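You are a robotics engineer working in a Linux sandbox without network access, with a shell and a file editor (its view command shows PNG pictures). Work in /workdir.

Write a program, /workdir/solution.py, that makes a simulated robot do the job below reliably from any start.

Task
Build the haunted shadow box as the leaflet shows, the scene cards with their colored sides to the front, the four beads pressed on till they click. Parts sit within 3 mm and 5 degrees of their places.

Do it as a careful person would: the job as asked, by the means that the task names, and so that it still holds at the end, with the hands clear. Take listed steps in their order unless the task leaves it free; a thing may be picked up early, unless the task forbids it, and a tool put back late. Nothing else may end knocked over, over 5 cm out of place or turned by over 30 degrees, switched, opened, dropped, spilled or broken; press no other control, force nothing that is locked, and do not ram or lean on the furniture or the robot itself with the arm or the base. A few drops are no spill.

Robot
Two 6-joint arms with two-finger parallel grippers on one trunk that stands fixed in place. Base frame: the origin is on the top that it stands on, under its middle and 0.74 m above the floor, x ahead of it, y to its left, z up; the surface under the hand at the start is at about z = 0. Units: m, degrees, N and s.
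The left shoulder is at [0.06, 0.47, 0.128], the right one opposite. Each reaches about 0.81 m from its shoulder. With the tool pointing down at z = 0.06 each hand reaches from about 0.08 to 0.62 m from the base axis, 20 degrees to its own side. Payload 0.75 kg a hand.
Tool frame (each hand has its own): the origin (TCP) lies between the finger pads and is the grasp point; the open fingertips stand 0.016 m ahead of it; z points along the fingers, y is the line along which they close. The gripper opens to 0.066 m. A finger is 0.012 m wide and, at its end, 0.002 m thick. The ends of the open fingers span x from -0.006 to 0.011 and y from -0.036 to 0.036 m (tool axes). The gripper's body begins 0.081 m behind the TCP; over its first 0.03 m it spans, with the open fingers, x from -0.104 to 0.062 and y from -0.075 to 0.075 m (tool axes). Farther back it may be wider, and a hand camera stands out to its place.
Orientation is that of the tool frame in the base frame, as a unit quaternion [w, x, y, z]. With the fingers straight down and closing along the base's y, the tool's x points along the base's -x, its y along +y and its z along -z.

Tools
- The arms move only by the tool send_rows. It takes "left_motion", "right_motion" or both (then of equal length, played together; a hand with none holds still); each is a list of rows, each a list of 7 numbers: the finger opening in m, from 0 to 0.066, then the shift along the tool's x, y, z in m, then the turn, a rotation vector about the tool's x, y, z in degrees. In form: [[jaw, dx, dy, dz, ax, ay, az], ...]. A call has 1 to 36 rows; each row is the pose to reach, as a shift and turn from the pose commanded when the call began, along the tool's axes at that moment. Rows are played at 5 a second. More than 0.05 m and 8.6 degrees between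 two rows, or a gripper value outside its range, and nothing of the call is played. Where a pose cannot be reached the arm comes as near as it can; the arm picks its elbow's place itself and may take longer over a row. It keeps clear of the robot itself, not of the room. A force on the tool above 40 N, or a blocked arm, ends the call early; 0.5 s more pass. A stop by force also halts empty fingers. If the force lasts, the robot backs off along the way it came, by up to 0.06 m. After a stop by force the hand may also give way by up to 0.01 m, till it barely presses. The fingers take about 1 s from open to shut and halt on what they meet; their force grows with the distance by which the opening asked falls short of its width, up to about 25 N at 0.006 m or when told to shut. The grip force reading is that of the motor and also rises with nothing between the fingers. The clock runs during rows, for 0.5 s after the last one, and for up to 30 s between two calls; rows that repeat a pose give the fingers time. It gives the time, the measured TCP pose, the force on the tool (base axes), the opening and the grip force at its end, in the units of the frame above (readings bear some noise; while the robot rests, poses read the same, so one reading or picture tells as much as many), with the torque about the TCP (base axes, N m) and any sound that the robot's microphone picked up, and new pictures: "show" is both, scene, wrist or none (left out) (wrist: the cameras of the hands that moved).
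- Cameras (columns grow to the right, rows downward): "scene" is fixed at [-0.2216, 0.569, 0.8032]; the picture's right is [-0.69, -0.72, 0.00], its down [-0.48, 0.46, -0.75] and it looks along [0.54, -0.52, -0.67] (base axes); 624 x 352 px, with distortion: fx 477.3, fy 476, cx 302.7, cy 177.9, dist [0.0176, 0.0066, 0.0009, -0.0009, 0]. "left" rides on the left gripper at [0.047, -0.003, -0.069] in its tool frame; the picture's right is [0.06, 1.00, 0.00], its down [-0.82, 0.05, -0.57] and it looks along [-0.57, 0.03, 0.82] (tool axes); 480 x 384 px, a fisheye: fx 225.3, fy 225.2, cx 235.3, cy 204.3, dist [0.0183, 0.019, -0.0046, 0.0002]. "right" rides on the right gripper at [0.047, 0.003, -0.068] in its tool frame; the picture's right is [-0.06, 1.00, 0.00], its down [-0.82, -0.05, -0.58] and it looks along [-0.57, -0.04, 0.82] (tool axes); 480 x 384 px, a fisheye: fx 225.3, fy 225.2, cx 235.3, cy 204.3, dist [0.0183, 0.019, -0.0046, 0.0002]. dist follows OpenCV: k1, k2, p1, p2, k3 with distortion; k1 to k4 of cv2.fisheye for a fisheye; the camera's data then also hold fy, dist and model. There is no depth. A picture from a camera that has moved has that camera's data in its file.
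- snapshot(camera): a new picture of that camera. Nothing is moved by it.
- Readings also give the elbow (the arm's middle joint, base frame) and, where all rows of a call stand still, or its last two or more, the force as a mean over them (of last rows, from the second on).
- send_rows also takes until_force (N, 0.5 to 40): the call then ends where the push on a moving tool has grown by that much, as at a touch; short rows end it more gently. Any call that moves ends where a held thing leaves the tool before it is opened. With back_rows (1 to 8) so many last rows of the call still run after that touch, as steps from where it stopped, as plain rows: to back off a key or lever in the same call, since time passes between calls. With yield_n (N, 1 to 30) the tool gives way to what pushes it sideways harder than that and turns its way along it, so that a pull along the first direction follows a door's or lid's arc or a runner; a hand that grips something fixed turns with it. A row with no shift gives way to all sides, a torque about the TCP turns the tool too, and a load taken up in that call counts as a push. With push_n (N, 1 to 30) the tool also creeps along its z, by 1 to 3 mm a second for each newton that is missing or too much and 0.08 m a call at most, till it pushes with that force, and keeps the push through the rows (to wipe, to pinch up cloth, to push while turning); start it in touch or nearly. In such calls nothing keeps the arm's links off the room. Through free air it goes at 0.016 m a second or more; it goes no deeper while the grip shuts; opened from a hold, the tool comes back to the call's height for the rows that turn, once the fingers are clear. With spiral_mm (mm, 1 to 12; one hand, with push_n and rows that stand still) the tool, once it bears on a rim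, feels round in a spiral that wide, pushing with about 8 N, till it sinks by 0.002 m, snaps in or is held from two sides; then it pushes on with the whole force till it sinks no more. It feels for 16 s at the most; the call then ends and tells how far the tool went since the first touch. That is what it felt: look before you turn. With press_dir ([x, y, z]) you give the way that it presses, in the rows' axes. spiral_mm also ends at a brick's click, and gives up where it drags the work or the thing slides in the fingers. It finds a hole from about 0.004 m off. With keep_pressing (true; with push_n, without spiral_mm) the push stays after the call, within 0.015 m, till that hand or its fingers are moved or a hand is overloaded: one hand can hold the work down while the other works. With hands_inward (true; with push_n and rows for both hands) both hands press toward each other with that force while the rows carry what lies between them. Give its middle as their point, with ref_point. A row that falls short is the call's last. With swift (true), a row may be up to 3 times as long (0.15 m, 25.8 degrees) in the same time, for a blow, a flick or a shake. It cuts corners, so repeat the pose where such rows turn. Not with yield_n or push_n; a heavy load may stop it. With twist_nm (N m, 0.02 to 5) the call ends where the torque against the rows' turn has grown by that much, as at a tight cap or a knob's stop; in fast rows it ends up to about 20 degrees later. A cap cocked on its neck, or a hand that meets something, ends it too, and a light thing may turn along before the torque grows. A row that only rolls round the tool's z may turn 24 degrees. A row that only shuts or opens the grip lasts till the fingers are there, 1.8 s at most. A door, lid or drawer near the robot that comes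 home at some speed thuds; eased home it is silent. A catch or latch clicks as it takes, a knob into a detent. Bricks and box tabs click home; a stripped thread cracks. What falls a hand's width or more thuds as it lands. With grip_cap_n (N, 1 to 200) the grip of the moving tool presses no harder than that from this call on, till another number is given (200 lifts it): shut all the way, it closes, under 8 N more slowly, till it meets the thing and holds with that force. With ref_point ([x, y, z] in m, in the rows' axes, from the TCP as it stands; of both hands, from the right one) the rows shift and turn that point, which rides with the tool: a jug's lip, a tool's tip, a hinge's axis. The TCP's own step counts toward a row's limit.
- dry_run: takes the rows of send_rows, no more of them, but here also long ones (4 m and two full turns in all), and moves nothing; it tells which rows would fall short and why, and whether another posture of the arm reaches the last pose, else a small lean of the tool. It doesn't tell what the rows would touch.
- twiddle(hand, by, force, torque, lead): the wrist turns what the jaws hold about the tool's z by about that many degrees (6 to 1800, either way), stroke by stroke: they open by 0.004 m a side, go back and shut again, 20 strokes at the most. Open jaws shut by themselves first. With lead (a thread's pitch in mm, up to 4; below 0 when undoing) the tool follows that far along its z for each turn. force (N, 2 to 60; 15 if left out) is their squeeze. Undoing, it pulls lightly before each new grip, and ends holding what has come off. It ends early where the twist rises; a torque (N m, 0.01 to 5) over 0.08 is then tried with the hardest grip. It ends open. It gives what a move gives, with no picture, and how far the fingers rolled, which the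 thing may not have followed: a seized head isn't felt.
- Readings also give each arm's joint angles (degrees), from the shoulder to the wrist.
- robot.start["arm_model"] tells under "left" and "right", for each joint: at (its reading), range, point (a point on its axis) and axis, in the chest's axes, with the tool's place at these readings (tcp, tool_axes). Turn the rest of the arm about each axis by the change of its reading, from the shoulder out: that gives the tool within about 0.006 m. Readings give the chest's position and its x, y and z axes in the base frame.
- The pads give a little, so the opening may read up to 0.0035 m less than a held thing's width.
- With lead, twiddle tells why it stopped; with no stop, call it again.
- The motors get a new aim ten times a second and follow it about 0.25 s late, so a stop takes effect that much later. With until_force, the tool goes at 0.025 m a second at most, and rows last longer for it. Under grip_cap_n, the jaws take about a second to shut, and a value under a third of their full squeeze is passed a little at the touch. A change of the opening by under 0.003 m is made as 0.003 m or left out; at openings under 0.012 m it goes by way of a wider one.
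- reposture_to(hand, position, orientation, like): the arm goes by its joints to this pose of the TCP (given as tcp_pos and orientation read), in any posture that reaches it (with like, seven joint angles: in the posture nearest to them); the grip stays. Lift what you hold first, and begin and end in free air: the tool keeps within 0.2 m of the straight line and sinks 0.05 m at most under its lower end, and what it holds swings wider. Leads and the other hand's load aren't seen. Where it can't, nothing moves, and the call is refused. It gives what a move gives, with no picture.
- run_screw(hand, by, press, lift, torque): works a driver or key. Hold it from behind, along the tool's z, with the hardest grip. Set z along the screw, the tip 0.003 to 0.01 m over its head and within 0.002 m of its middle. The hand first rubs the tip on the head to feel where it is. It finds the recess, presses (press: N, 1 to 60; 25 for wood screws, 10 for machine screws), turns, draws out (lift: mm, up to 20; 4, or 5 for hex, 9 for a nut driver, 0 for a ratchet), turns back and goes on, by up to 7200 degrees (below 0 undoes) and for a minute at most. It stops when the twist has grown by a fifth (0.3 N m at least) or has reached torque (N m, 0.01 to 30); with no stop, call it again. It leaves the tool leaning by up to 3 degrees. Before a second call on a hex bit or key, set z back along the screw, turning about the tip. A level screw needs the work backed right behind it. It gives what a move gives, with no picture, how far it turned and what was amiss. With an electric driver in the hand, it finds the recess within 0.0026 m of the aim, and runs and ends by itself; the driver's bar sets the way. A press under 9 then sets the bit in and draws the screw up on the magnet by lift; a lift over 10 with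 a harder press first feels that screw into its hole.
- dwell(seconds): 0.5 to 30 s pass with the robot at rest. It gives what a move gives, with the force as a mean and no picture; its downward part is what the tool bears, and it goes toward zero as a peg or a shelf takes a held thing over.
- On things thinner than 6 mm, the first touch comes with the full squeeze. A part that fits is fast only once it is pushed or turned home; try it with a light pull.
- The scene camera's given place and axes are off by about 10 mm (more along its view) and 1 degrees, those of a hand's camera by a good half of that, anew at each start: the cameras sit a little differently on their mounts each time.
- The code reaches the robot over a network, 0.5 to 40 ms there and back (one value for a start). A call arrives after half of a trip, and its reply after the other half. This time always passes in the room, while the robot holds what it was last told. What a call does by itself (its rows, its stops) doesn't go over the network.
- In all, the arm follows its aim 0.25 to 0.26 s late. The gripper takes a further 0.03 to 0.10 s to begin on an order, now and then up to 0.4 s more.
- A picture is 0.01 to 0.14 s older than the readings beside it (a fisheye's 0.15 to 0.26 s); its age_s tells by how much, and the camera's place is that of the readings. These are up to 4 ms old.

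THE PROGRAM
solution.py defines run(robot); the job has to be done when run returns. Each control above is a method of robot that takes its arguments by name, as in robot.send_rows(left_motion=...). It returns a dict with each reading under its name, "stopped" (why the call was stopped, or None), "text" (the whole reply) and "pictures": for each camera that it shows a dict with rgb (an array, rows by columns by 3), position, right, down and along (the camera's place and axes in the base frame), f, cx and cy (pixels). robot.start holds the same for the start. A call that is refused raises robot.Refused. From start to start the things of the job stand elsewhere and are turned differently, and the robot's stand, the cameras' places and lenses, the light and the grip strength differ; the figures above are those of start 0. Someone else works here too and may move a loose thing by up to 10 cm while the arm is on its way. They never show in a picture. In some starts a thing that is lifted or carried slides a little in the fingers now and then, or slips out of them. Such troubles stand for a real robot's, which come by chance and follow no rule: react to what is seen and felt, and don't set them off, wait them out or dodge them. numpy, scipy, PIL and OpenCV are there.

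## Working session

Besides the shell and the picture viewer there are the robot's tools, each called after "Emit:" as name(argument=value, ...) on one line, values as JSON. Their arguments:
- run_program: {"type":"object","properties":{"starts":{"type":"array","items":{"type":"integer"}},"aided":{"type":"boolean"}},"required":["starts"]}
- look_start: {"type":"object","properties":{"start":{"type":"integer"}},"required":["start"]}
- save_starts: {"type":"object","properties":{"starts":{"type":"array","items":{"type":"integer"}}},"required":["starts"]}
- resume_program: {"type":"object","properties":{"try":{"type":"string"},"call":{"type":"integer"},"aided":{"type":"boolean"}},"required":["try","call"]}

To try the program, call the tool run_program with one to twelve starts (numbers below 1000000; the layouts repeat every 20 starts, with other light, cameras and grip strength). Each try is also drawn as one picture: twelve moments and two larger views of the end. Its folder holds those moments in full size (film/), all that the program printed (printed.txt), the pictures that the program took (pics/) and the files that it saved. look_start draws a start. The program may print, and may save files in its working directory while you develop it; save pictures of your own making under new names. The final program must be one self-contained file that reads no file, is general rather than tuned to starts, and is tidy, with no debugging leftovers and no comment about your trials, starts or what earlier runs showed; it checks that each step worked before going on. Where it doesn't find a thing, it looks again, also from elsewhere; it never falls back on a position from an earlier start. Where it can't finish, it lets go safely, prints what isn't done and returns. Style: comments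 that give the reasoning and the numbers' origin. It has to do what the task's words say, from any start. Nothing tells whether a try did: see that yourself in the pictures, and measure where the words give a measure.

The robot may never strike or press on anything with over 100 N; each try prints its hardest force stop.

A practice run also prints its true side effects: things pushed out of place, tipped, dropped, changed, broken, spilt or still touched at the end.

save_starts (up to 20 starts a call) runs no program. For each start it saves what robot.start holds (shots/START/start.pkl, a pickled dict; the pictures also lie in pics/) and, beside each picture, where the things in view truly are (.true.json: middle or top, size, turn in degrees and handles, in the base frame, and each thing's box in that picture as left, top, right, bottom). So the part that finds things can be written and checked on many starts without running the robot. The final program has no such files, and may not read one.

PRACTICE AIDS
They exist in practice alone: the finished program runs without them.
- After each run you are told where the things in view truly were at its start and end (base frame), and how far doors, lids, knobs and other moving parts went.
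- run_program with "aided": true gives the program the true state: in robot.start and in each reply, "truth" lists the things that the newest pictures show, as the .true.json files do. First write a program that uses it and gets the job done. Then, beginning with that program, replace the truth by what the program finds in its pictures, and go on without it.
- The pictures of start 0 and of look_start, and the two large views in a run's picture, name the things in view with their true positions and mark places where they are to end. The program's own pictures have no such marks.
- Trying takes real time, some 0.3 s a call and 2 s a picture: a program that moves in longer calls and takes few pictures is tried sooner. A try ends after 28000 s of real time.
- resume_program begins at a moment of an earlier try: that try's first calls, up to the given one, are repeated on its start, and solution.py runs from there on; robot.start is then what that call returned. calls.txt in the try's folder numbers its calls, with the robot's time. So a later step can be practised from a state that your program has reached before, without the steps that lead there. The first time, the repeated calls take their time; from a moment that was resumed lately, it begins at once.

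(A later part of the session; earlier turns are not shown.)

Emit:
run_program(starts=[0], aided=true)

```text
start 0: the program ran to its end; ended at 24 s after 19 calls; force stops 0; side effects: none; picture: runs/003_start0/film.png
truly, at the start (base frame, m): shadow box base middle [0.336, -0.047, 0.073], turned -86.0 degrees; grooved wall middle [0.261, 0.33, 0.067], turned -90.0 degrees; grooved wall middle [0.385, 0.33, 0.067], turned -90.0 degrees; white scene card middle [0.371, 0.195, 0.059], turned -90.0 degrees; green scene card middle [0.231, 0.195, 0.059], turned -90.0 degrees; black scene card middle [0.415, 0.195, 0.059], turned -90.0 degrees; purple scene card middle [0.323, 0.195, 0.059], turned -90.0 degrees; blue scene card middle [0.277, 0.195, 0.059], turned -90.0 degrees; battery candle middle [0.364, -0.415, 0.041], turned -82.0 degrees; battery candle middle [0.432, -0.406, 0.041], turned -82.0 degrees; shadow box roof middle [0.372, -0.277, 0.032], turned -82.0 degrees; ghost figure middle [0.283, -0.351, 0.032], turned -82.0 degrees; pumpkin figure middle [0.266, -0.226, 0.03], turned -82.0 degrees; cat figure middle [0.275, -0.288, 0.034], turned -82.0 degrees; bat figure middle [0.292, -0.418, 0.027], turned -82.0 degrees; cap bead middle [0.217, -0.242, 0.028], turned 98.0 degrees
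truly, at the end (base frame, m): shadow box base middle [0.336, -0.047, 0.073], turned -86.0 degrees; grooved wall middle [0.261, 0.33, 0.067], turned -90.0 degrees; grooved wall middle [0.385, 0.33, 0.067], turned -90.0 degrees; white scene card middle [0.371, 0.195, 0.059], turned -90.0 degrees; green scene card middle [0.231, 0.195, 0.059], turned -90.0 degrees; black scene card middle [0.415, 0.195, 0.059], turned -90.0 degrees; purple scene card middle [0.323, 0.195, 0.059], turned -90.0 degrees; blue scene card middle [0.277, 0.195, 0.059], turned -90.0 degrees; battery candle middle [0.364, -0.415, 0.041], turned -82.0 degrees; battery candle middle [0.432, -0.406, 0.041], turned -82.0 degrees; shadow box roof middle [0.372, -0.277, 0.032], turned -82.0 degrees; ghost figure middle [0.283, -0.351, 0.032], turned -82.0 degrees; pumpkin figure middle [0.266, -0.226, 0.03], turned -82.0 degrees; cat figure middle [0.275, -0.288, 0.034], turned -82.0 degrees; bat figure middle [0.292, -0.418, 0.027], turned -82.0 degrees; cap bead middle [0.217, -0.242, 0.028], turned 98.0 degrees
.3.0] 2
left cmd [0.3943 0.4686 0.2817] got [0.3939, 0.4682, 0.2803] [-0.23  0.69  0.  ] None [-2.4, -0.6, -2.5] [0.2, -3.7, 0.0, 84.3, 0.2, 100.1, 0.2]
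time: 1.6
left_tcp_pos: [0.3939, 0.4682, 0.2803]
left_orientation: [-0.006, 0.0, 1.0, -0.002]
left_ft_force: [-2.4, -0.6, -2.5]
left_mean force: [-1.76, 0.18, -2.72]
left_torque: [-0.01, -0.02, -0.03]
left_opening: 0.0659
left_gripper_force: 0.1
left_joint angles: [0.2, -3.7, 0.0, 84.3, 0.2, 100.1, 0.2]
left_elbow: [0.1002, 0.4701, 0.4311]
right_tcp_pos: [0.2872, -0.3041, 0.3192]
right_orientation: [-0.008, -0.002, 1.0, -0.005]
right_ft_force: [-0.9, -0.4, -0.3]
right_mean force: [-0.63, -0.28, -0.64]
right_torque: [0.01, -0.05, -0.06]
right_opening: 0.0659
right_gripper_force: 0.1
right_joint angles: [36.1, -11.7, 0.0, 85.2, 0.1, 107.6, 35.9]
right_elbow: [0.058, -0.471, 0.4338]
left joints allow a turn about the tool's z of: [170.0, -170.0]
chest position: [0.0, -0.0001, 0.128]
chest axes: [[1.0, 0.0, 0.0], [0.0, 1.0, 0.0], [0.0, 0.0, 1.0]]
left cmd [0.3  0.25 0.28] got [0.2992, 0.2528, 0.275] [ 0.69  0.   -0.11] None [-3.2, 2.3, -3.0] [42.5, -6.0, 0.0, 87.9, -0.5, 98.6, 42.3]
taken dict_keys(['stopped', 'text', 'taken', 'truth', 'pictures'])
left cmd [0.3  0.25 0.25] got [0.2988, 0.252, 0.2476] [ 0.66 -0.45 -0.18] None [-4.6, 2.9, -2.6] [33.2, 8.4, 0.0, 80.6, 16.7, 115.8, 37.1]
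left cmd [0.33 0.   0.25] got [0.3271, 0.04, 0.2443] [ 0.69  4.36 -0.23] None [1.8, -1.6, 1.2] [56.9, 44.6, 0.0, 16.8, 3.9, 121.6, 58.5]
left cmd [0.4  0.   0.25] got [0.3967, 0.0393, 0.229] [1.81 4.96 0.28] None [5.9, -8.9, 3.7] [58.4, 35.9, 0.0, 38.5, -18.0, 96.1, 54.8]
left cmd [ 0.3  -0.03  0.22] got [0.3669, 0.0323, 0.2337] [  0.81 -36.99  -0.58] None [-2.7, 3.5, -1.3] [57.4, 46.6, 0.0, 15.3, -7.0, 115.0, 53.8]
left cmd [0.3  0.3  0.28] got [0.3295, 0.362, 0.2825] [  0.12 -36.83   0.  ] None [2.0, -2.9, 1.3] [35.8, -33.0, 0.0, 117.2, -22.6, 66.3, 39.5]
right cmd [ 0.3 -0.3  0.2] got [0.3012, -0.2999, 0.2039] [ 0.11 -0.46  0.11] None [-0.1, 0.8, 2.9] [35.3, -12.1, 0.0, 107.9, -0.1, 83.8, 35.2]
right cmd [ 0.28 -0.3   0.14] got [0.2783, -0.2991, 0.1397] [-0.44 -0.34  0.12] None [-3.4, -1.3, -1.6] [28.5, 4.3, 0.0, 107.1, 13.3, 95.4, 26.5]
right cmd [ 0.28 -0.3   0.25] got [0.2771, -0.3008, 0.2462] [-0.8   1.03  0.11] None [-0.2, -1.5, -2.0] [37.9, -15.0, 0.0, 102.6, 0.0, 93.7, 37.7]
right cmd [ 0.4  -0.05  0.25] got [0.3999, -0.0512, 0.2464] [-0.78  0.4  -0.17] None [-4.6, -8.3, -4.6] [58.7, 30.1, 0.0, 46.3, -21.3, 90.8, 55.9]
```

```bash
cd /workdir; ls -R runs/003_start0 | head -70; head -5 runs/003_start0/printed.txt; cat runs/003_start0/calls.txt | cut -c1-200; python3 -c "
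import pickle
from PIL import Image
log=pickle.load(open('runs/003_start0/log.pkl','rb'))
print(log[0]['text'],log[0]['taken'],log[0]['truth'])
W=Image.new('RGB',(480*3,384*3))
for i,o in enumerate(log):
    p=list(o['pictures'].values())[0]
    W.paste(Image.fromarray(p['rgb']).rotate(180),((i%3)*480,(i//3)*384))
W.save('v/b.png')
"
```

```text
runs/003_start0:
calls.txt
film
film.png
log.pkl
pics
printed.txt
solution.py

runs/003_start0/film:
00_0s.png
01_0s.png
02_6s.png
03_6s.png
04_11s.png
05_11s.png
06_17s.png
07_17s.png
08_24s.png
09_24s.png
10_24s.png
11_24s.png

runs/003_start0/pics:
000_left.json
000_left.png
000_right.json
000_right.png
000_scene.json
000_scene.png
003_left.json
003_left.png
006_left.json
006_left.png
008_left.json
008_left.png
010_left.json
010_left.png
013_left.json
013_left.png
017_right.json
017_right.png
019_right.json
019_right.png
023_right.json
023_right.png
/workdir/runs/003_start0 ['.link', 'solution.py', 'printed.txt', 'pics'] True 3.13.15 (main, Aug  5 2026, 12:25:43) [GCC 15.3.0] 2
left cmd [0.3943 0.4686 0.2817] got [0.3939, 0.4682, 0.2803] [-0.23  0.69  0.  ] None [-2.4, -0.6, -2.5] [0.2, -3.7, 0.0, 84.3, 0.2, 100.1, 0.2]
time: 1.6
left_tcp_pos: [0.3939, 0.4682, 0.2803]
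left_orientation: [-0.006, 0.0, 1.0, -0.002]
1 1.6 s send_rows
2 4.1 s send_rows
3 4.1 s snapshot
4 6.0 s send_rows
5 6.1 s snapshot
6 8.4 s send_rows
7 8.4 s snapshot
8 10.2 s send_rows
9 10.2 s snapshot
10 11.3 s send_rows
11 11.3 s snapshot
12 14.9 s send_rows
13 16.7 s send_rows
14 16.7 s snapshot
15 18.6 s send_rows
16 18.6 s snapshot
17 20.6 s send_rows
18 23.5 s send_rows
19 23.6 s snapshot
taken  [{'name': 'shadow box base', 'centre': [0.336, -0.047, 0.073], 'size': [0.2, 0.21, 0.146], 'yaw': -86.0, 'tilt': 0, 'foot_top_z': [0.0, 0.146]}, {'name': 'grooved wall', 'centre': [0.261, 0.33, 0.067], 'size': [0.014, 0.1, 0.124], 'yaw': -90.0, 'tilt': 0, 'foot_top_z': [0.006, 0.129]}, {'name': 'grooved wall', 'centre': [0.385, 0.33, 0.067], 'size': [0.014, 0.1, 0.124], 'yaw': -90.0, 'tilt': 0, 'foot_top_z': [0.006, 0.129]}, {'name': 'white scene card', 'centre': [0.371, 0.195, 0.059], 'size': [0.156, 0.003, 0.108], 'yaw': -90.0, 'tilt': 2, 'foot_top_z': [0.005, 0.113]}, {'name': 'green scene card', 'centre': [0.231, 0.195, 0.059], 'size': [0.156, 0.003, 0.108], 'yaw': -90.0, 'tilt': 0, 'foot_top_z': [0.005, 0.113]}, {'name': 'black scene card', 'centre': [0.415, 0.195, 0.059], 'size': [0.156, 0.003, 0.108], 'yaw': -90.0, 'tilt': 0, 'foot_top_z': [0.005, 0.113]}, {'name': 'purple scene card', 'centre': [0.323, 0.195, 0.059], 'size': [0.156, 0.003, 0.108], 'yaw': -90.0, 'tilt': 0, 'foot_top_z': [0.005, 0.113]}, {'name': 'blue scene card', 'centre': [0.277, 0.195, 0.059], 'size': [0.156, 0.003, 0.108], 'yaw': -90.0, 'tilt': 0, 'foot_top_z': [0.005, 0.113]}, {'name': 'battery candle', 'centre': [0.364, -0.415, 0.041], 'size': [0.036, 0.036, 0.044], 'yaw': -82.0, 'tilt': 0, 'foot_top_z': [0.019, 0.063]}, {'name': 'battery candle', 'centre': [0.432, -0.406, 0.041], 'size': [0.036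, 0.036, 0.044], 'yaw': -82.0, 'tilt': 0, 'foot_top_z': [0.019, 0.063]}, {'name': 'shadow box roof', 'centre': [0.372, -0.277, 0.032], 'size': [0.184, 0.14, 0.026], 'yaw': -82.0, 'tilt': 0, 'foot_top_z': [0.019, 0.045]}, {'name': 'ghost figure', 'centre': [0.283, -0.351, 0.032], 'size': [0.039, 0.004, 0.054], 'yaw': -82.0, 'tilt': 0, 'foot_top_z': [0.006, 0.059]}, {'name': 'pumpkin figure', 'centre': [0.266, -0.226, 0.03], 'size': [0.039, 0.004, 0.048], 'yaw': -82.0, 'tilt': 0, 'foot_top_z': [0.006, 0.054]}, {'name': 'cat figure', 'centre': [0.275, -0.288, 0.034], 'size': [0.03, 0.004, 0.058], 'yaw': -82.0, 'tilt': 0, 'foot_top_z': [0.006, 0.063]}, {'name': 'bat figure', 'centre': [0.292, -0.418, 0.027], 'size': [0.058, 0.004, 0.042], 'yaw': -82.0, 'tilt': 0, 'foot_top_z': [0.006, 0.048]}, {'name': 'cap bead', 'centre': [0.217, -0.242, 0.028], 'size': [0.016, 0.016, 0.018], 'yaw': 98.0, 'tilt': 0, 'foot_top_z': [0.019, 0.038]}]
```

View /workdir/v/b.png

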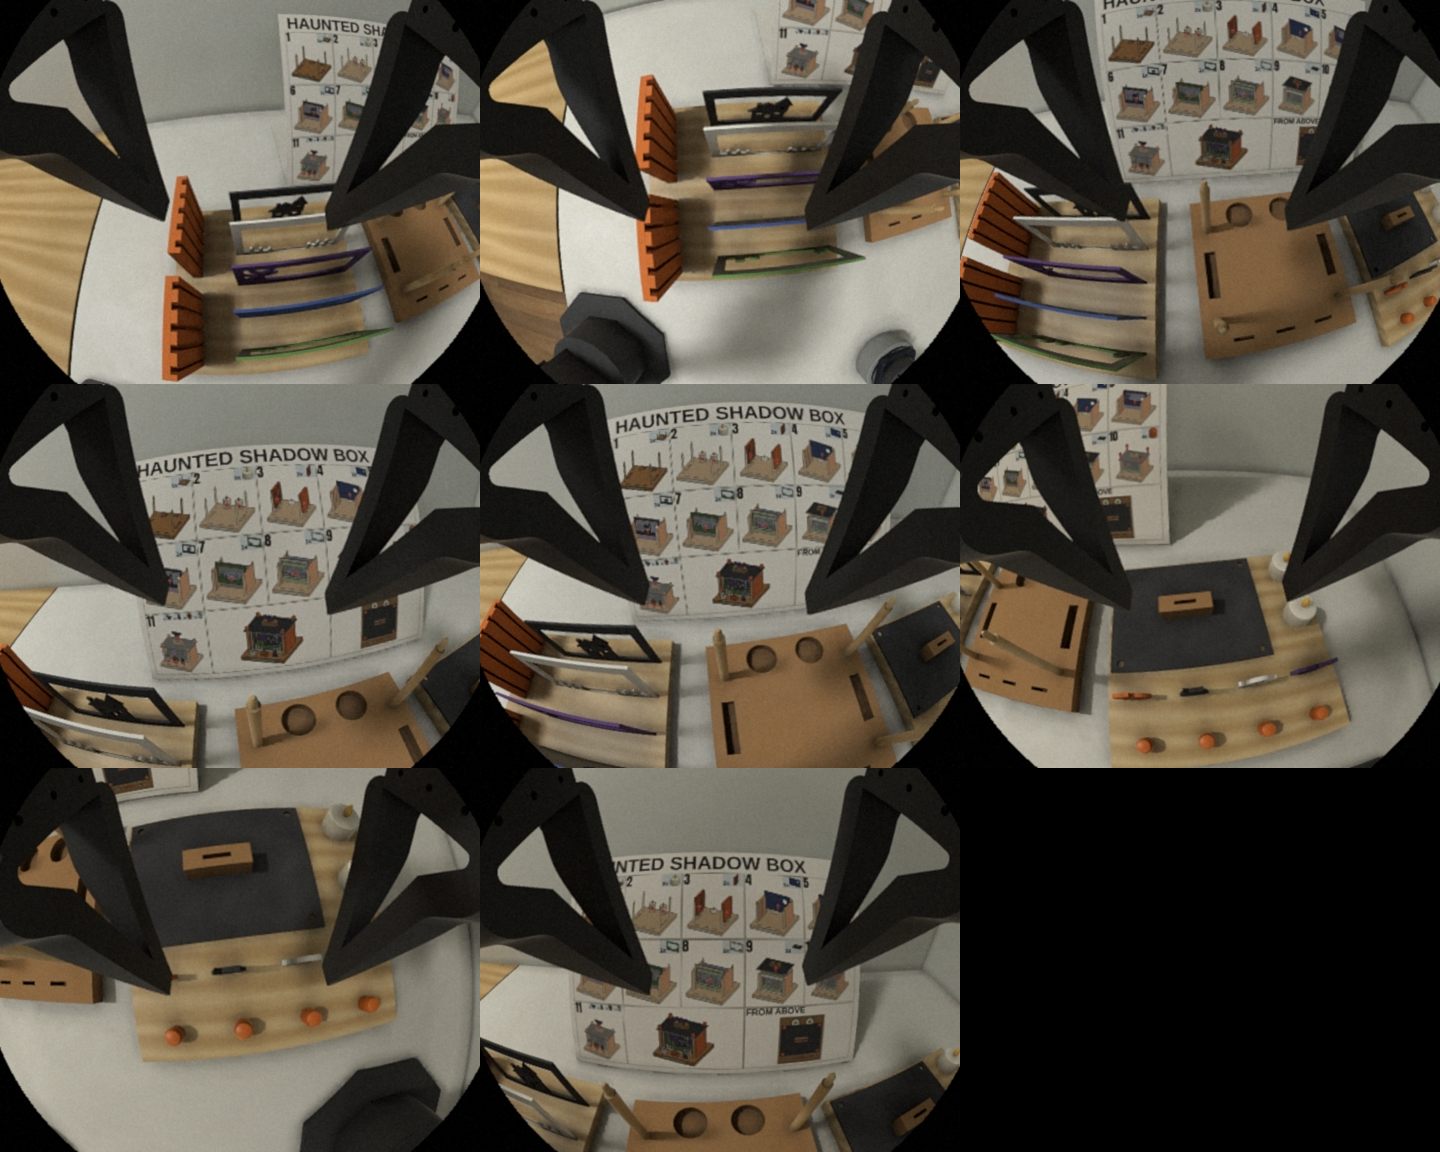

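View /workdir/runs/003_start0/film.png

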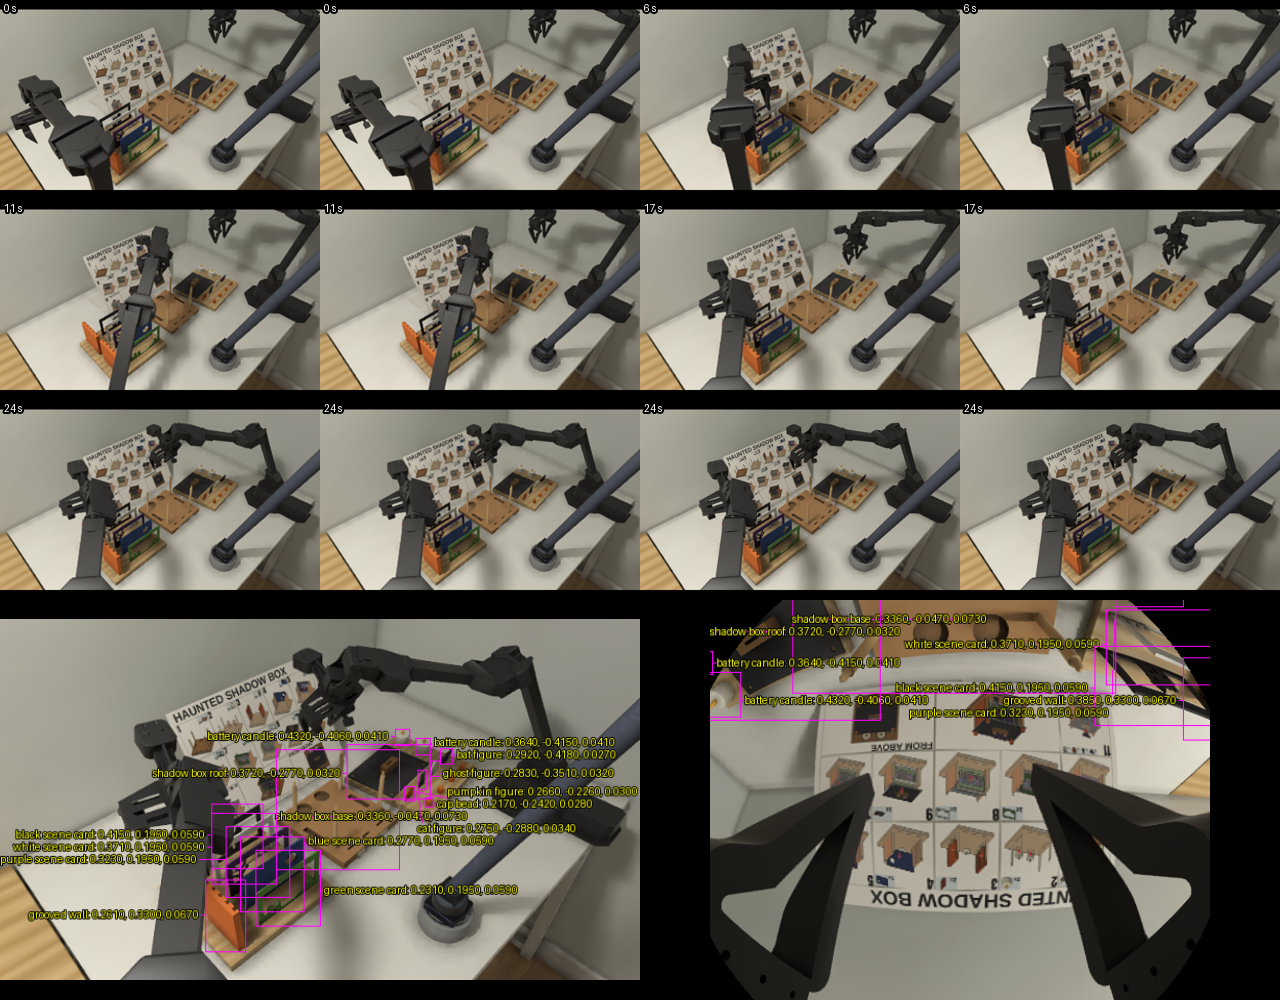

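```bash
cd /workdir; mkdir -p dev; cat > dev/lib.py <<'EOF'
import numpy as np, pickle, cv2
from scipy.spatial.transform import Rotation as Rot
DOWN=np.array([[-1.,0,0],[0,1,0],[0,0,-1]])
def quat(q): return Rot.from_quat([q[1],q[2],q[3],q[0]]).as_matrix()
def rx(a): return Rot.from_euler('x',a,degrees=True).as_matrix()
def ry(a): return Rot.from_euler('y',a,degrees=True).as_matrix()
def rz(a): return Rot.from_euler('z',a,degrees=True).as_matrix()
def rv(R): return Rot.from_matrix(R).as_rotvec(degrees=True)
def T(R=np.eye(3),p=(0,0,0)):
    M=np.eye(4);M[:3,:3]=R;M[:3,3]=p;return M
def inv(M):
    return T(M[:3,:3].T,-M[:3,:3].T@M[:3,3])
def ap(M,P): return np.asarray(P,float)@M[:3,:3].T+M[:3,3]
def camT(p):
    R=np.array([p['right'],p['down'],p['along']],float).T
    u,s,v=np.linalg.svd(R);return T(u@v,p['position'])
def proj(p,P):
    P=np.atleast_2d(P);k=p['dist']
    if p['model']=='fisheye':
        r=np.hypot(P[:,0],P[:,1])+1e-12;t=np.arctan2(r,P[:,2]);t2=t*t
        d=t*(1+t2*(k[0]+t2*(k[1]+t2*(k[2]+t2*k[3]))))/r
        return np.c_[p['f']*P[:,0]*d+p['cx'],p['fy']*P[:,1]*d+p['cy']]
    K=np.array([[p['f'],0,p['cx']],[0,p['fy'],p['cy']],[0,0,1]])
    return cv2.projectPoints(P.astype(float),np.zeros(3),np.zeros(3),K,np.array(k,float))[0][:,0]
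def unproj(p,uv):
    uv=np.atleast_2d(uv).astype(float);k=p['dist']
    x=(uv[:,0]-p['cx'])/p['f'];y=(uv[:,1]-p['cy'])/p['fy']
    if p['model']=='fisheye':
        rd=np.hypot(x,y)+1e-12;t=rd.copy()
        for _ in range(8):
            t2=t*t;t=rd/(1+t2*(k[0]+t2*(k[1]+t2*(k[2]+t2*k[3]))))
        return np.c_[x/rd*np.sin(t),y/rd*np.sin(t),np.cos(t)]
    K=np.array([[p['f'],0,p['cx']],[0,p['fy'],p['cy']],[0,0,1]])
    q=cv2.undistortPoints(uv[:,None],K,np.array(k,float))[:,0]
    d=np.c_[q,np.ones(len(q))];return d/np.linalg.norm(d,axis=1)[:,None]
def onplane(p,uv,z,C=None):
    C=camT(p) if C is None else C
    d=unproj(p,uv)@C[:3,:3].T
    return C[:3,3]+d*((z-C[2,3])/d[:,2])[:,None]
class Arm:
    def __init__(s,robot,h,log):
        s.r=robot;s.h=h;s.p=np.array(robot.start[h+'_tcp_pos']);s.R=quat(robot.start[h+'_orientation']);s.jaw=0.066;s.log=log;s.o=robot.start
    def go(s,p,R,jaw=None,step=0.03,**kw):
        p=np.array(p,float)
        if jaw is not None:s.jaw=jaw
        d=s.R.T@(p-s.p);w=Rot.from_matrix(s.R.T@R).as_rotvec(degrees=True)
        n=int(max(1,np.ceil(np.linalg.norm(d)/step),np.ceil(np.linalg.norm(w)/7)))
        rows=[[s.jaw,*(d*k/n),*(w*k/n)] for k in range(1,n+1)]
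        rows+=[rows[-1]]*2
        o=s.r.send_rows(**{s.h+'_motion':[[float(x) for x in r] for r in rows]},**kw)
        s.p=p;s.R=R;s.o=o
        print(s.h,'cmd',np.round(p,4),'err',np.round((o[s.h+'_tcp_pos']-p)*1000,1),np.round(rv(quat(o[s.h+'_orientation'])@R.T),2),o['stopped'],o[s.h+'_ft_force'],o[s.h+'_joint angles'])
        if o['stopped']: print(o['text'])
        return o
    def shot(s,cam=None,tag=''):
        o=s.r.snapshot(camera=cam or s.h);p=dict(o['pictures'][cam or s.h]);p['truth']=o.get('truth');p['hand']=cam or s.h;p['tag']=tag
        p['read']={k:v for k,v in s.o.items() if k not in('pictures','truth','text','arm_model')};s.log.append(p);return p
    def look(s,cam,target,yaw=0,**kw):
        """put the camera at cam, its axis through target; picture-down pointing along yaw"""
        cam=np.array(cam,float);a=np.array(target,float)-cam;a/=np.linalg.norm(a)
        f=rz(yaw)@[1,0,0]+np.array([0,0,0.7]);r=np.cross(f,a);r/=np.linalg.norm(r);d=np.cross(a,r)
        Rc=np.array([[0,1,0],[-.82,0,-.57],[-.57,0,.82]]).T;Rc/=np.linalg.norm(Rc,axis=0)
        R=np.array([r,d,a]).T@Rc.T
        return s.go(cam-R@[0.047,0,-0.069],R,**kw)
def sheet(ims,cols,path,scale=1,rot=True):
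    ims=[cv2.resize(np.ascontiguousarray(m[::-1,::-1] if rot else m),None,fx=scale,fy=scale,interpolation=cv2.INTER_CUBIC) for m in ims]
    h=max(m.shape[0] for m in ims);w=max(m.shape[1] for m in ims);rows=-(-len(ims)//cols)
    W=np.zeros((rows*h,cols*w,3),np.uint8)
    for i,m in enumerate(ims):W[i//cols*h:i//cols*h+m.shape[0],i%cols*w:i%cols*w+m.shape[1]]=m
    cv2.imwrite(path,W[:,:,::-1])
EOF
cd dev; python3 -c "
from lib import *
d=pickle.load(open('../shots/0/start.pkl','rb'));p=d['pictures']['scene']
br=onplane(p,[[140+790/4,20+465/4]],0);print(br)
log=pickle.load(open('../runs/003_start0/log.pkl','rb'))
q=log[7]['pictures']['right']
print(onplane(q,[[479-(575-480),383-(1060-768)],[479-(857-480),383-(1063-768)]],0))
def tri(a,ua,b,ub):
    A=np.zeros((3,3));B=np.zeros(3)
    for c,u in((a,ua),(b,ub)):
        C=camT(c);v=C[:3,:3]@unproj(c,[u])[0];M=np.eye(3)-np.outer(v,v);A+=M;B+=M@C[:3,3]
    return np.linalg.solve(A,B)
l=log[0]['pictures']['left']
print(tri(p,[140+87/4,20+295/4],l,[479-279,383-14]))
print(inv(T(quat(d['left_orientation']),d['left_tcp_pos']))@camT(d['pictures']['left']))
print(inv(T(quat(d['right_orientation']),d['right_tcp_pos']))@camT(d['pictures']['right']))
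"
```

```text
[[ 4.83776272e-01 -2.44562865e-01 -1.11022302e-16]]
[[ 0.49114526  0.17808362  0.        ]
 [ 0.46442704 -0.25193456  0.        ]]
[0.56474502 0.21231973 0.28175887]
[[ 6.02259752e-02 -8.16884749e-01 -5.73648096e-01  4.71987487e-02]
 [ 9.98184393e-01  4.97858353e-02  3.39011653e-02 -2.36012513e-03]
 [ 8.66204747e-04 -5.74648307e-01  8.18400008e-01 -6.94748726e-02]
 [ 0.00000000e+00  0.00000000e+00  0.00000000e+00  1.00000000e+00]]
[[-0.05980242 -0.81645306 -0.5743066   0.04658651]
 [ 0.99820941 -0.04817329 -0.0354586   0.00229873]
 [ 0.00128405 -0.57539876  0.81787201 -0.0681888 ]
 [ 0.          0.          0.          1.        ]]
```

```bash
cd /workdir; cat > solution.py <<'EOF'
import sys; sys.path.insert(0,'/workdir/dev')
from lib import *
def run(robot):
    log=[]
    L=Arm(robot,'left',log);R=Arm(robot,'right',log)
    L.go(L.p+[0,0,0.08],DOWN)
    n=np.array([-0.85,0,0.53])
    def P(y,z): return np.array([0.485+0.3*z,y+0.0,z])
    for y in (0.13,0.04):
        for z in (0.22,0.14,0.06):
            d=0.125*n if z>0.1 else np.array([-0.07,0,0.125])
            L.look(P(y,z)+d,P(y,z-0.01));L.shot()
        L.go(L.p+[-0.02,0,0.1],L.R)
    L.go([0.30,0.3,0.28],DOWN)
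    for y in (-0.18,-0.07):
        for z in (0.22,0.14,0.06):
            d=0.125*n if z>0.1 else np.array([-0.07,0,0.125])
            R.look(P(y,z)+d,P(y,z-0.01));R.shot()
        R.go(R.p+[-0.02,0,0.1],R.R)
    pickle.dump(log,open('log.pkl','wb'))
EOF
```

```text
(no output)
```

Emit:
run_program(starts=[0])

```text
start 0: the program ran to its end; ended at 33 s after 30 calls; force stops 0; side effects: none; picture: runs/004_start0/film.png
truly, at the start (base frame, m): shadow box base middle [0.336, -0.047, 0.073], turned -86.0 degrees; grooved wall middle [0.261, 0.33, 0.067], turned -90.0 degrees; grooved wall middle [0.385, 0.33, 0.067], turned -90.0 degrees; white scene card middle [0.371, 0.195, 0.059], turned -90.0 degrees; green scene card middle [0.231, 0.195, 0.059], turned -90.0 degrees; black scene card middle [0.415, 0.195, 0.059], turned -90.0 degrees; purple scene card middle [0.323, 0.195, 0.059], turned -90.0 degrees; blue scene card middle [0.277, 0.195, 0.059], turned -90.0 degrees; battery candle middle [0.364, -0.415, 0.041], turned -82.0 degrees; battery candle middle [0.432, -0.406, 0.041], turned -82.0 degrees; shadow box roof middle [0.372, -0.277, 0.032], turned -82.0 degrees; ghost figure middle [0.283, -0.351, 0.032], turned -82.0 degrees; pumpkin figure middle [0.266, -0.226, 0.03], turned -82.0 degrees; cat figure middle [0.275, -0.288, 0.034], turned -82.0 degrees; bat figure middle [0.292, -0.418, 0.027], turned -82.0 degrees; cap bead middle [0.217, -0.242, 0.028], turned 98.0 degrees
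truly, at the end (base frame, m): shadow box base middle [0.336, -0.047, 0.073], turned -86.0 degrees; grooved wall middle [0.261, 0.33, 0.067], turned -90.0 degrees; grooved wall middle [0.385, 0.33, 0.067], turned -90.0 degrees; white scene card middle [0.369, 0.195, 0.059], turned -90.0 degrees; green scene card middle [0.231, 0.195, 0.059], turned -90.0 degrees; black scene card middle [0.415, 0.195, 0.059], turned -90.0 degrees; purple scene card middle [0.323, 0.195, 0.059], turned -90.0 degrees; blue scene card middle [0.277, 0.195, 0.059], turned -90.0 degrees; battery candle middle [0.364, -0.415, 0.041], turned -82.0 degrees; battery candle middle [0.432, -0.406, 0.041], turned -82.0 degrees; shadow box roof middle [0.372, -0.277, 0.032], turned -82.0 degrees; ghost figure middle [0.283, -0.351, 0.032], turned -82.0 degrees; pumpkin figure middle [0.266, -0.226, 0.03], turned -82.0 degrees; cat figure middle [0.275, -0.288, 0.034], turned -82.0 degrees; bat figure middle [0.292, -0.418, 0.027], turned -82.0 degrees; cap bead middle [0.217, -0.242, 0.028], turned 98.0 degrees
] [-0.23  0.69  0.  ] None [-2.4, -0.6, -2.5] [0.2, -3.7, 0.0, 84.3, 0.2, 100.1, 0.2]
left cmd [0.5114 0.13   0.236 ] err [ 1.3 -1.3 -4.3] [ 0.87  0.56 -0.32] None [-8.1, 6.3, -4.1] [41.4, 39.7, 0.0, 30.7, -12.6, 96.1, 38.0]
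left cmd [0.4874 0.13   0.156 ] err [  4.3   1.3 -11.7] [ 1.39  0.8  -0.  ] None [6.8, -5.5, 1.1] [42.9, 31.0, 0.0, 62.9, -13.7, 74.1, 44.9]
left cmd [0.4694 0.13   0.1099] err [-0.3  1.3 -3.2] [ 1.02 -0.26 -0.19] None [-6.7, 5.3, -1.5] [38.0, 45.5, 0.0, 42.8, 4.3, 98.8, 38.3]
left cmd [0.4494 0.13   0.2099] err [-0.2  3.8 -3.2] [ 0.93 -0.15  0.16] None [-3.7, 2.5, -1.6] [39.0, 49.3, 0.0, 15.9, 5.4, 121.7, 41.8]
left cmd [0.5114 0.04   0.236 ] err [-62.2  93.7 -29.3] [ 0.78 27.01  0.25] None [-3.0, 2.7, -1.6] [39.0, 49.3, 0.0, 15.9, 5.5, 121.7, 41.8]
left cmd [0.4874 0.04   0.156 ] err [-95.2  92.3 -17.8] [ 1.16 27.58  0.07] None [7.4, -5.3, 2.5] [43.3, 29.4, 0.0, 65.2, 5.1, 92.6, 43.1]
left cmd [0.4694 0.04   0.1099] err [-103.6   93.3   24.3] [-1.79 23.89  0.83] None [6.0, -3.3, 20.1] [38.6, 37.4, 0.0, 57.9, 22.4, 108.5, 42.0]
left cmd [0.4494 0.04   0.2099] err [-77.1  91.8 -23.2] [ 0.93 26.76  0.05] None [-9.4, 6.7, -3.4] [38.6, 43.8, 0.0, 37.4, 25.3, 125.5, 48.6]
left cmd [0.3  0.3  0.28] err [-18.3  63.9  25.7] [-0.12 27.29  0.35] None [4.0, -1.5, 2.4] [18.6, -4.7, 0.0, 84.8, 10.5, 125.4, 23.1]
right cmd [ 0.5114 -0.18    0.236 ] err [-2.7  2.  -2.2] [-0.21  0.92 -0.15] None [-6.6, -5.2, -3.5] [37.1, 27.5, 0.0, 51.4, -10.8, 87.0, 36.4]
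right cmd [ 0.4874 -0.18    0.156 ] err [ 2.1 -0.2 -7.5] [-0.79  1.26 -0.13] None [6.0, 3.9, 1.0] [38.4, 23.5, 0.0, 74.2, -12.1, 69.3, 41.3]
right cmd [ 0.4694 -0.18    0.1099] err [-1.2 -0.6 -1.1] [-0.34  0.2   0.03] None [-6.3, -4.7, -2.0] [33.6, 36.8, 0.0, 58.2, 4.4, 92.4, 33.4]
right cmd [ 0.4494 -0.18    0.2099] err [  1.7  -1.8 -12.8] [-1.02  1.35  0.19] None [-0.2, -0.6, -3.0] [34.5, 34.9, 0.0, 44.8, 4.9, 108.9, 35.6]
right cmd [ 0.5114 -0.07    0.236 ] err [-32.4 -55.2 -15.9] [-0.4  14.05  0.28] None [-3.0, -3.6, -0.6] [40.6, 48.1, 0.0, 15.0, -3.5, 113.4, 38.7]
right cmd [ 0.4874 -0.07    0.156 ] err [-48.6 -57.1 -15.4] [-0.94 14.51  0.08] None [7.3, 5.9, 0.9] [43.5, 30.3, 0.0, 63.0, -3.6, 84.3, 43.6]
right cmd [ 0.4694 -0.07    0.1099] err [-61.4 -56.2  -0.3] [-0.71 13.6  -0.29] None [-6.8, -5.1, -1.8] [39.3, 42.6, 0.0, 50.1, 13.7, 104.7, 41.0]
right cmd [ 0.4494 -0.07    0.2099] err [-38.3 -55.8 -15.7] [-0.56 13.6   0.27] None [-4.5, -2.8, -1.9] [39.1, 49.3, 0.0, 21.1, 16.5, 126.3, 46.7]
```

```bash
cd /workdir/dev; python3 -c "
from lib import *
log=pickle.load(open('../runs/004_start0/log.pkl','rb'))
sheet([log[i]['rgb'][:300,90:400] for i in (0,1,2,6,7,8)],3,'../v/b.png',2)
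"
```

```text
(no output)
```

View /workdir/v/b.png

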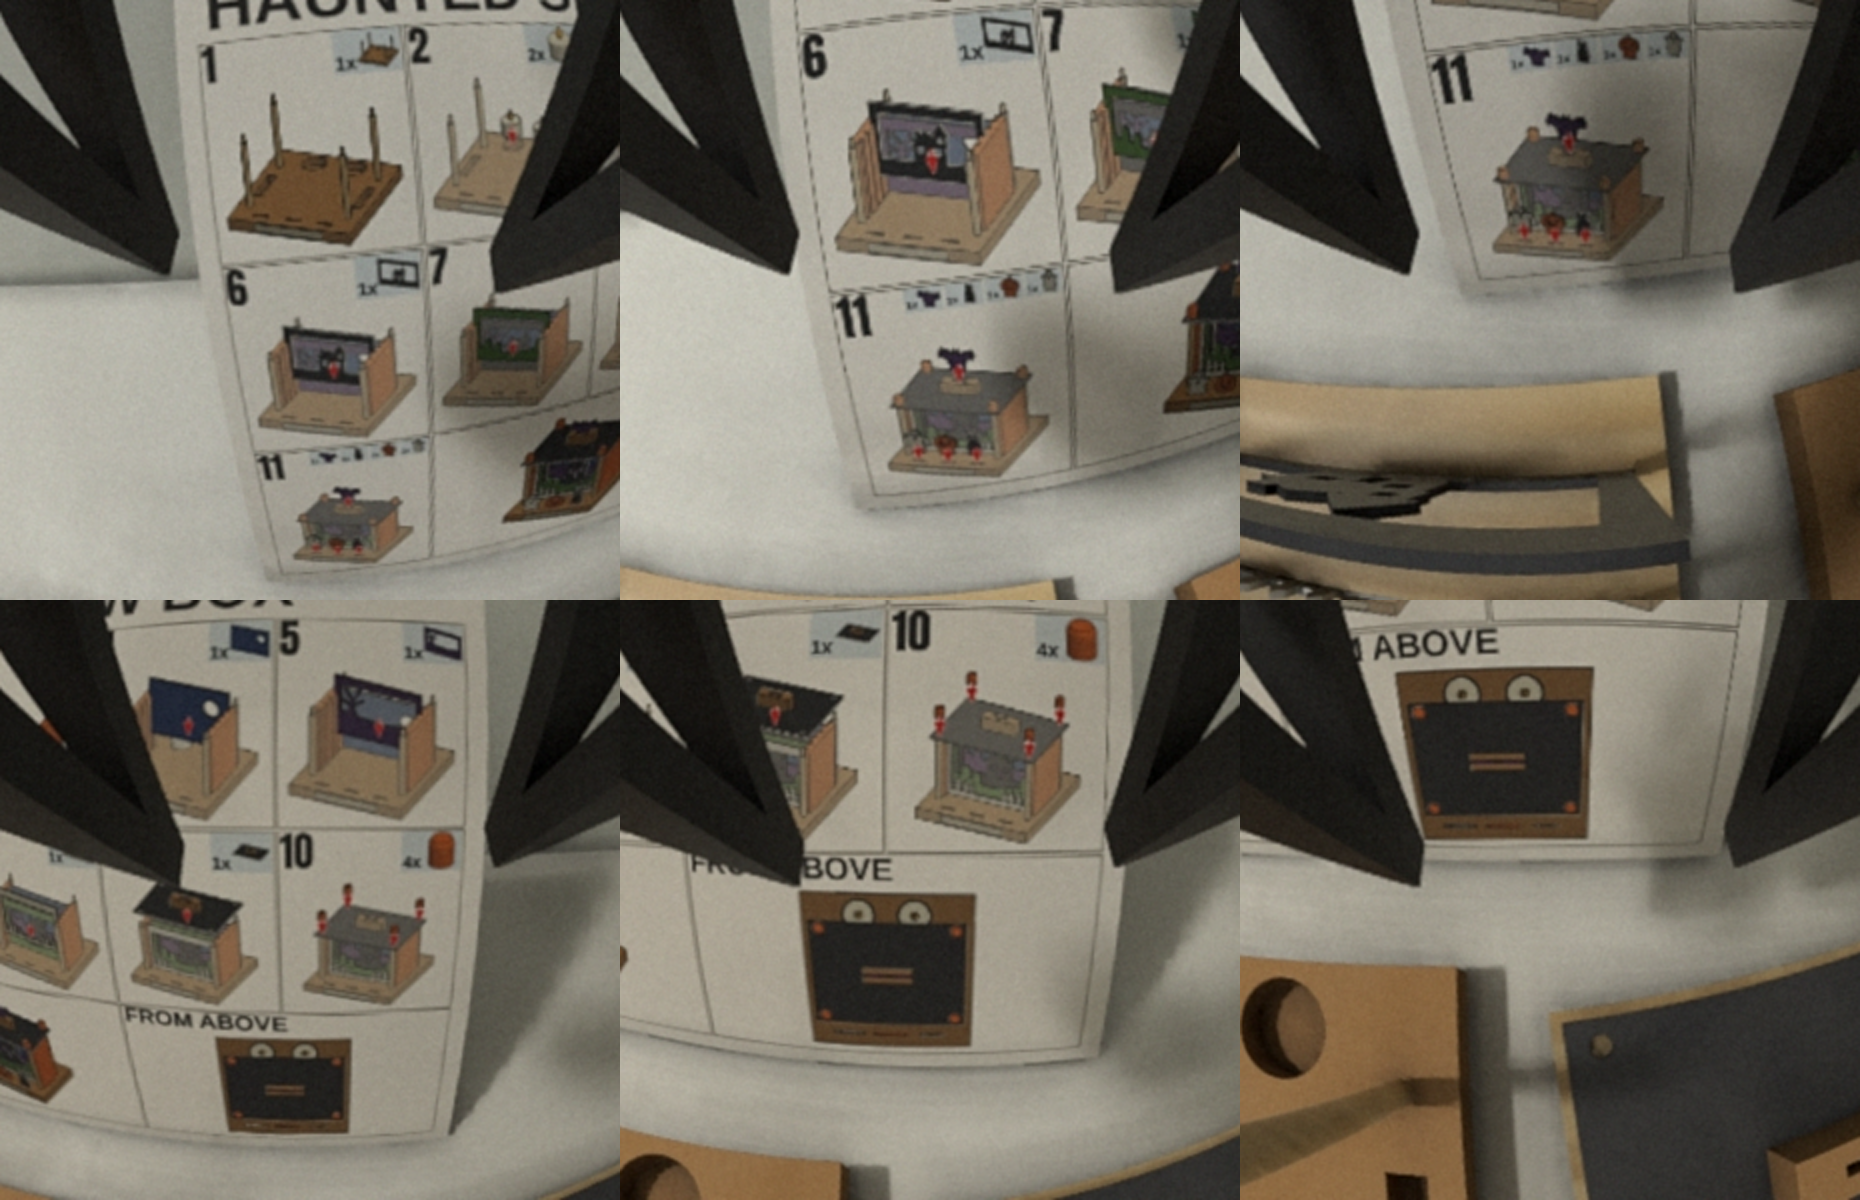

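```bash
cd /workdir
cd dev; cat >> lib.py <<'EOF'

# ---- kinematics: q = waist, shoulder, elbow, forearm roll, wrist pitch, tool roll (degrees), signs as for the right arm
SH={'left':np.array([0.06,0.47,0.128]),'right':np.array([0.06,-0.47,0.128])}
UP=np.array([0.06,0,0.3]);FORE=0.3;TOOL=0.19975
def chain(h,q):
    R0=rz(q[0]);R1=R0@ry(q[1]);e=SH[h]+R1@UP;R2=R1@ry(q[2]);w=e+R2@[0,0,FORE]
    R3=R2@rz(q[3]);R4=R3@ry(q[4]);R5=R4@rz(q[5]);p=w+R5@[0,0,TOOL]
    return T(R5,p),np.array([R0[:,2],R1[:,1],R2[:,1],R3[:,2],R4[:,1],R5[:,2]]),np.array([SH[h],SH[h],e,w,w,w])
def fk(h,q): return chain(h,q)[0]
def jac(h,q):
    M,a,o=chain(h,q);return np.vstack([np.cross(a,M[:3,3]-o).T,a.T])
def ik(h,M):
    w=M[:3,3]-TOOL*M[:3,2]-SH[h];r=np.hypot(w[0],w[1]);d=np.linalg.norm(w);u=np.linalg.norm(UP);b=np.degrees(np.arctan2(UP[0],UP[2]))
    c=(d*d-u*u-FORE**2)/(2*u*FORE)
    if abs(c)>1:return None
    e=np.arccos(c);q0=np.degrees(np.arctan2(w[1],w[0]))
    q1=np.degrees(np.arctan2(r,w[2])-np.arctan2(FORE*np.sin(e),u+FORE*np.cos(e)))-b;q2=np.degrees(e)+b
    W=(rz(q0)@ry(q1+q2)).T@M[:3,:3]
    return np.r_[q0,q1,q2,Rot.from_matrix(W).as_euler('ZYZ',degrees=True)]
def meas(o,h): return T(quat(o[h+'_orientation']),o[h+'_tcp_pos'])
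EOF
python3 -c "
from lib import *
np.set_printoptions(precision=2,suppress=True,linewidth=150)
log=pickle.load(open('../runs/004_start0/log.pkl','rb'))
for p in log:
    h=p['hand'];o=p['read'];print(h,ik(h,meas(o,h)),o[h+'_joint angles'])
"
cd ..; cat > solution.py <<'EOF'
import sys; sys.path.insert(0,'/workdir/dev')
from lib import *
def run(robot):
    log=[];rec=[]
    L=Arm(robot,'left',log);R=Arm(robot,'right',log)
    rng=np.random.default_rng(0)
    print(robot.dry_run(left_motion=[[0.06,0,0,-0.5,0,0,0]])['text'])
    print(robot.dry_run(left_motion=[[0.06,0,0,-0.05,0,0,0]]))
    for A,q0 in ((L,np.array([-50,20,62,0,78,-0.])),(R,np.array([55,15,68,0,80,0.]))):
        h=A.h;M=fk(h,q0);print(M)
        o=robot.reposture_to(hand=h,position=list(M[:3,3]),orientation=list(np.roll(Rot.from_matrix(M[:3,:3]).as_quat(),1)));print(o['text'])
        A.p=M[:3,3];A.R=M[:3,:3]
        q=q0.copy()
        for k in range(70):
            s=[0.3,0.6,2,0.3,1][k%5]
            q=q0+(q-q0)*0.9+rng.normal(size=6)*s*np.array([1,.6,.6,2,2,2])
            M=fk(h,q)
            if M[2,3]<0.17: q[1]-=2;M=fk(h,q)
            o=A.go(M[:3,3],M[:3,:3]);rec.append((h,q.copy(),{k:v for k,v in o.items() if k!='pictures'}))
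            if k%10==9:
                o=robot.dwell(seconds=2);rec.append((h,q.copy(),{k:v for k,v in o.items() if k!='pictures'}))
        A.go([0.3,0.35 if h=='left' else -0.35,0.25],DOWN)
    pickle.dump(rec,open('rec.pkl','wb'))
    print('x'*3000)
EOF
```

```text
left [-41.37  39.63  30.77  12.53  96.08 -38.09] [41.4, 39.7, 0.0, 30.7, -12.6, 96.1, 38.0]
left [-42.85  30.9   62.99  13.62  74.09 -44.98] [42.9, 31.0, 0.0, 62.9, -13.7, 74.1, 44.9]
left [-38.05  45.33  43.11  -4.24  98.61 -38.31] [38.0, 45.5, 0.0, 42.8, 4.3, 98.8, 38.3]
left [-39.05  48.28  17.83  -5.33 120.71 -41.62] [39.0, 49.3, 0.0, 15.9, 5.5, 121.7, 41.8]
left [-43.28  29.37  65.3   -5.2   92.55 -43.07] [43.3, 29.4, 0.0, 65.2, 5.1, 92.6, 43.1]
left [-38.65  37.27  57.98 -22.32 108.47 -42.03] [38.6, 37.4, 0.0, 57.9, 22.4, 108.5, 42.0]
right [ 37.08  27.38  51.64 -10.85  86.79  36.45] [37.1, 27.5, 0.0, 51.4, -10.8, 87.0, 36.4]
right [ 38.37  23.36  74.42 -12.19  69.26  41.41] [38.4, 23.5, 0.0, 74.2, -12.1, 69.3, 41.3]
right [33.56 36.57 58.58  4.46 92.22 33.44] [33.6, 36.8, 0.0, 58.2, 4.4, 92.4, 33.4]
right [ 40.67  47.67  15.91  -3.6  113.03  38.82] [40.6, 48.1, 0.0, 15.0, -3.5, 113.4, 38.7]
right [43.55 30.2  63.11 -3.6  84.25 43.61] [43.5, 30.3, 0.0, 63.0, -3.6, 84.3, 43.6]
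right [ 39.28  42.42  50.29  13.7  104.63  41.08] [39.3, 42.6, 0.0, 50.1, 13.7, 104.7, 41.0]
```

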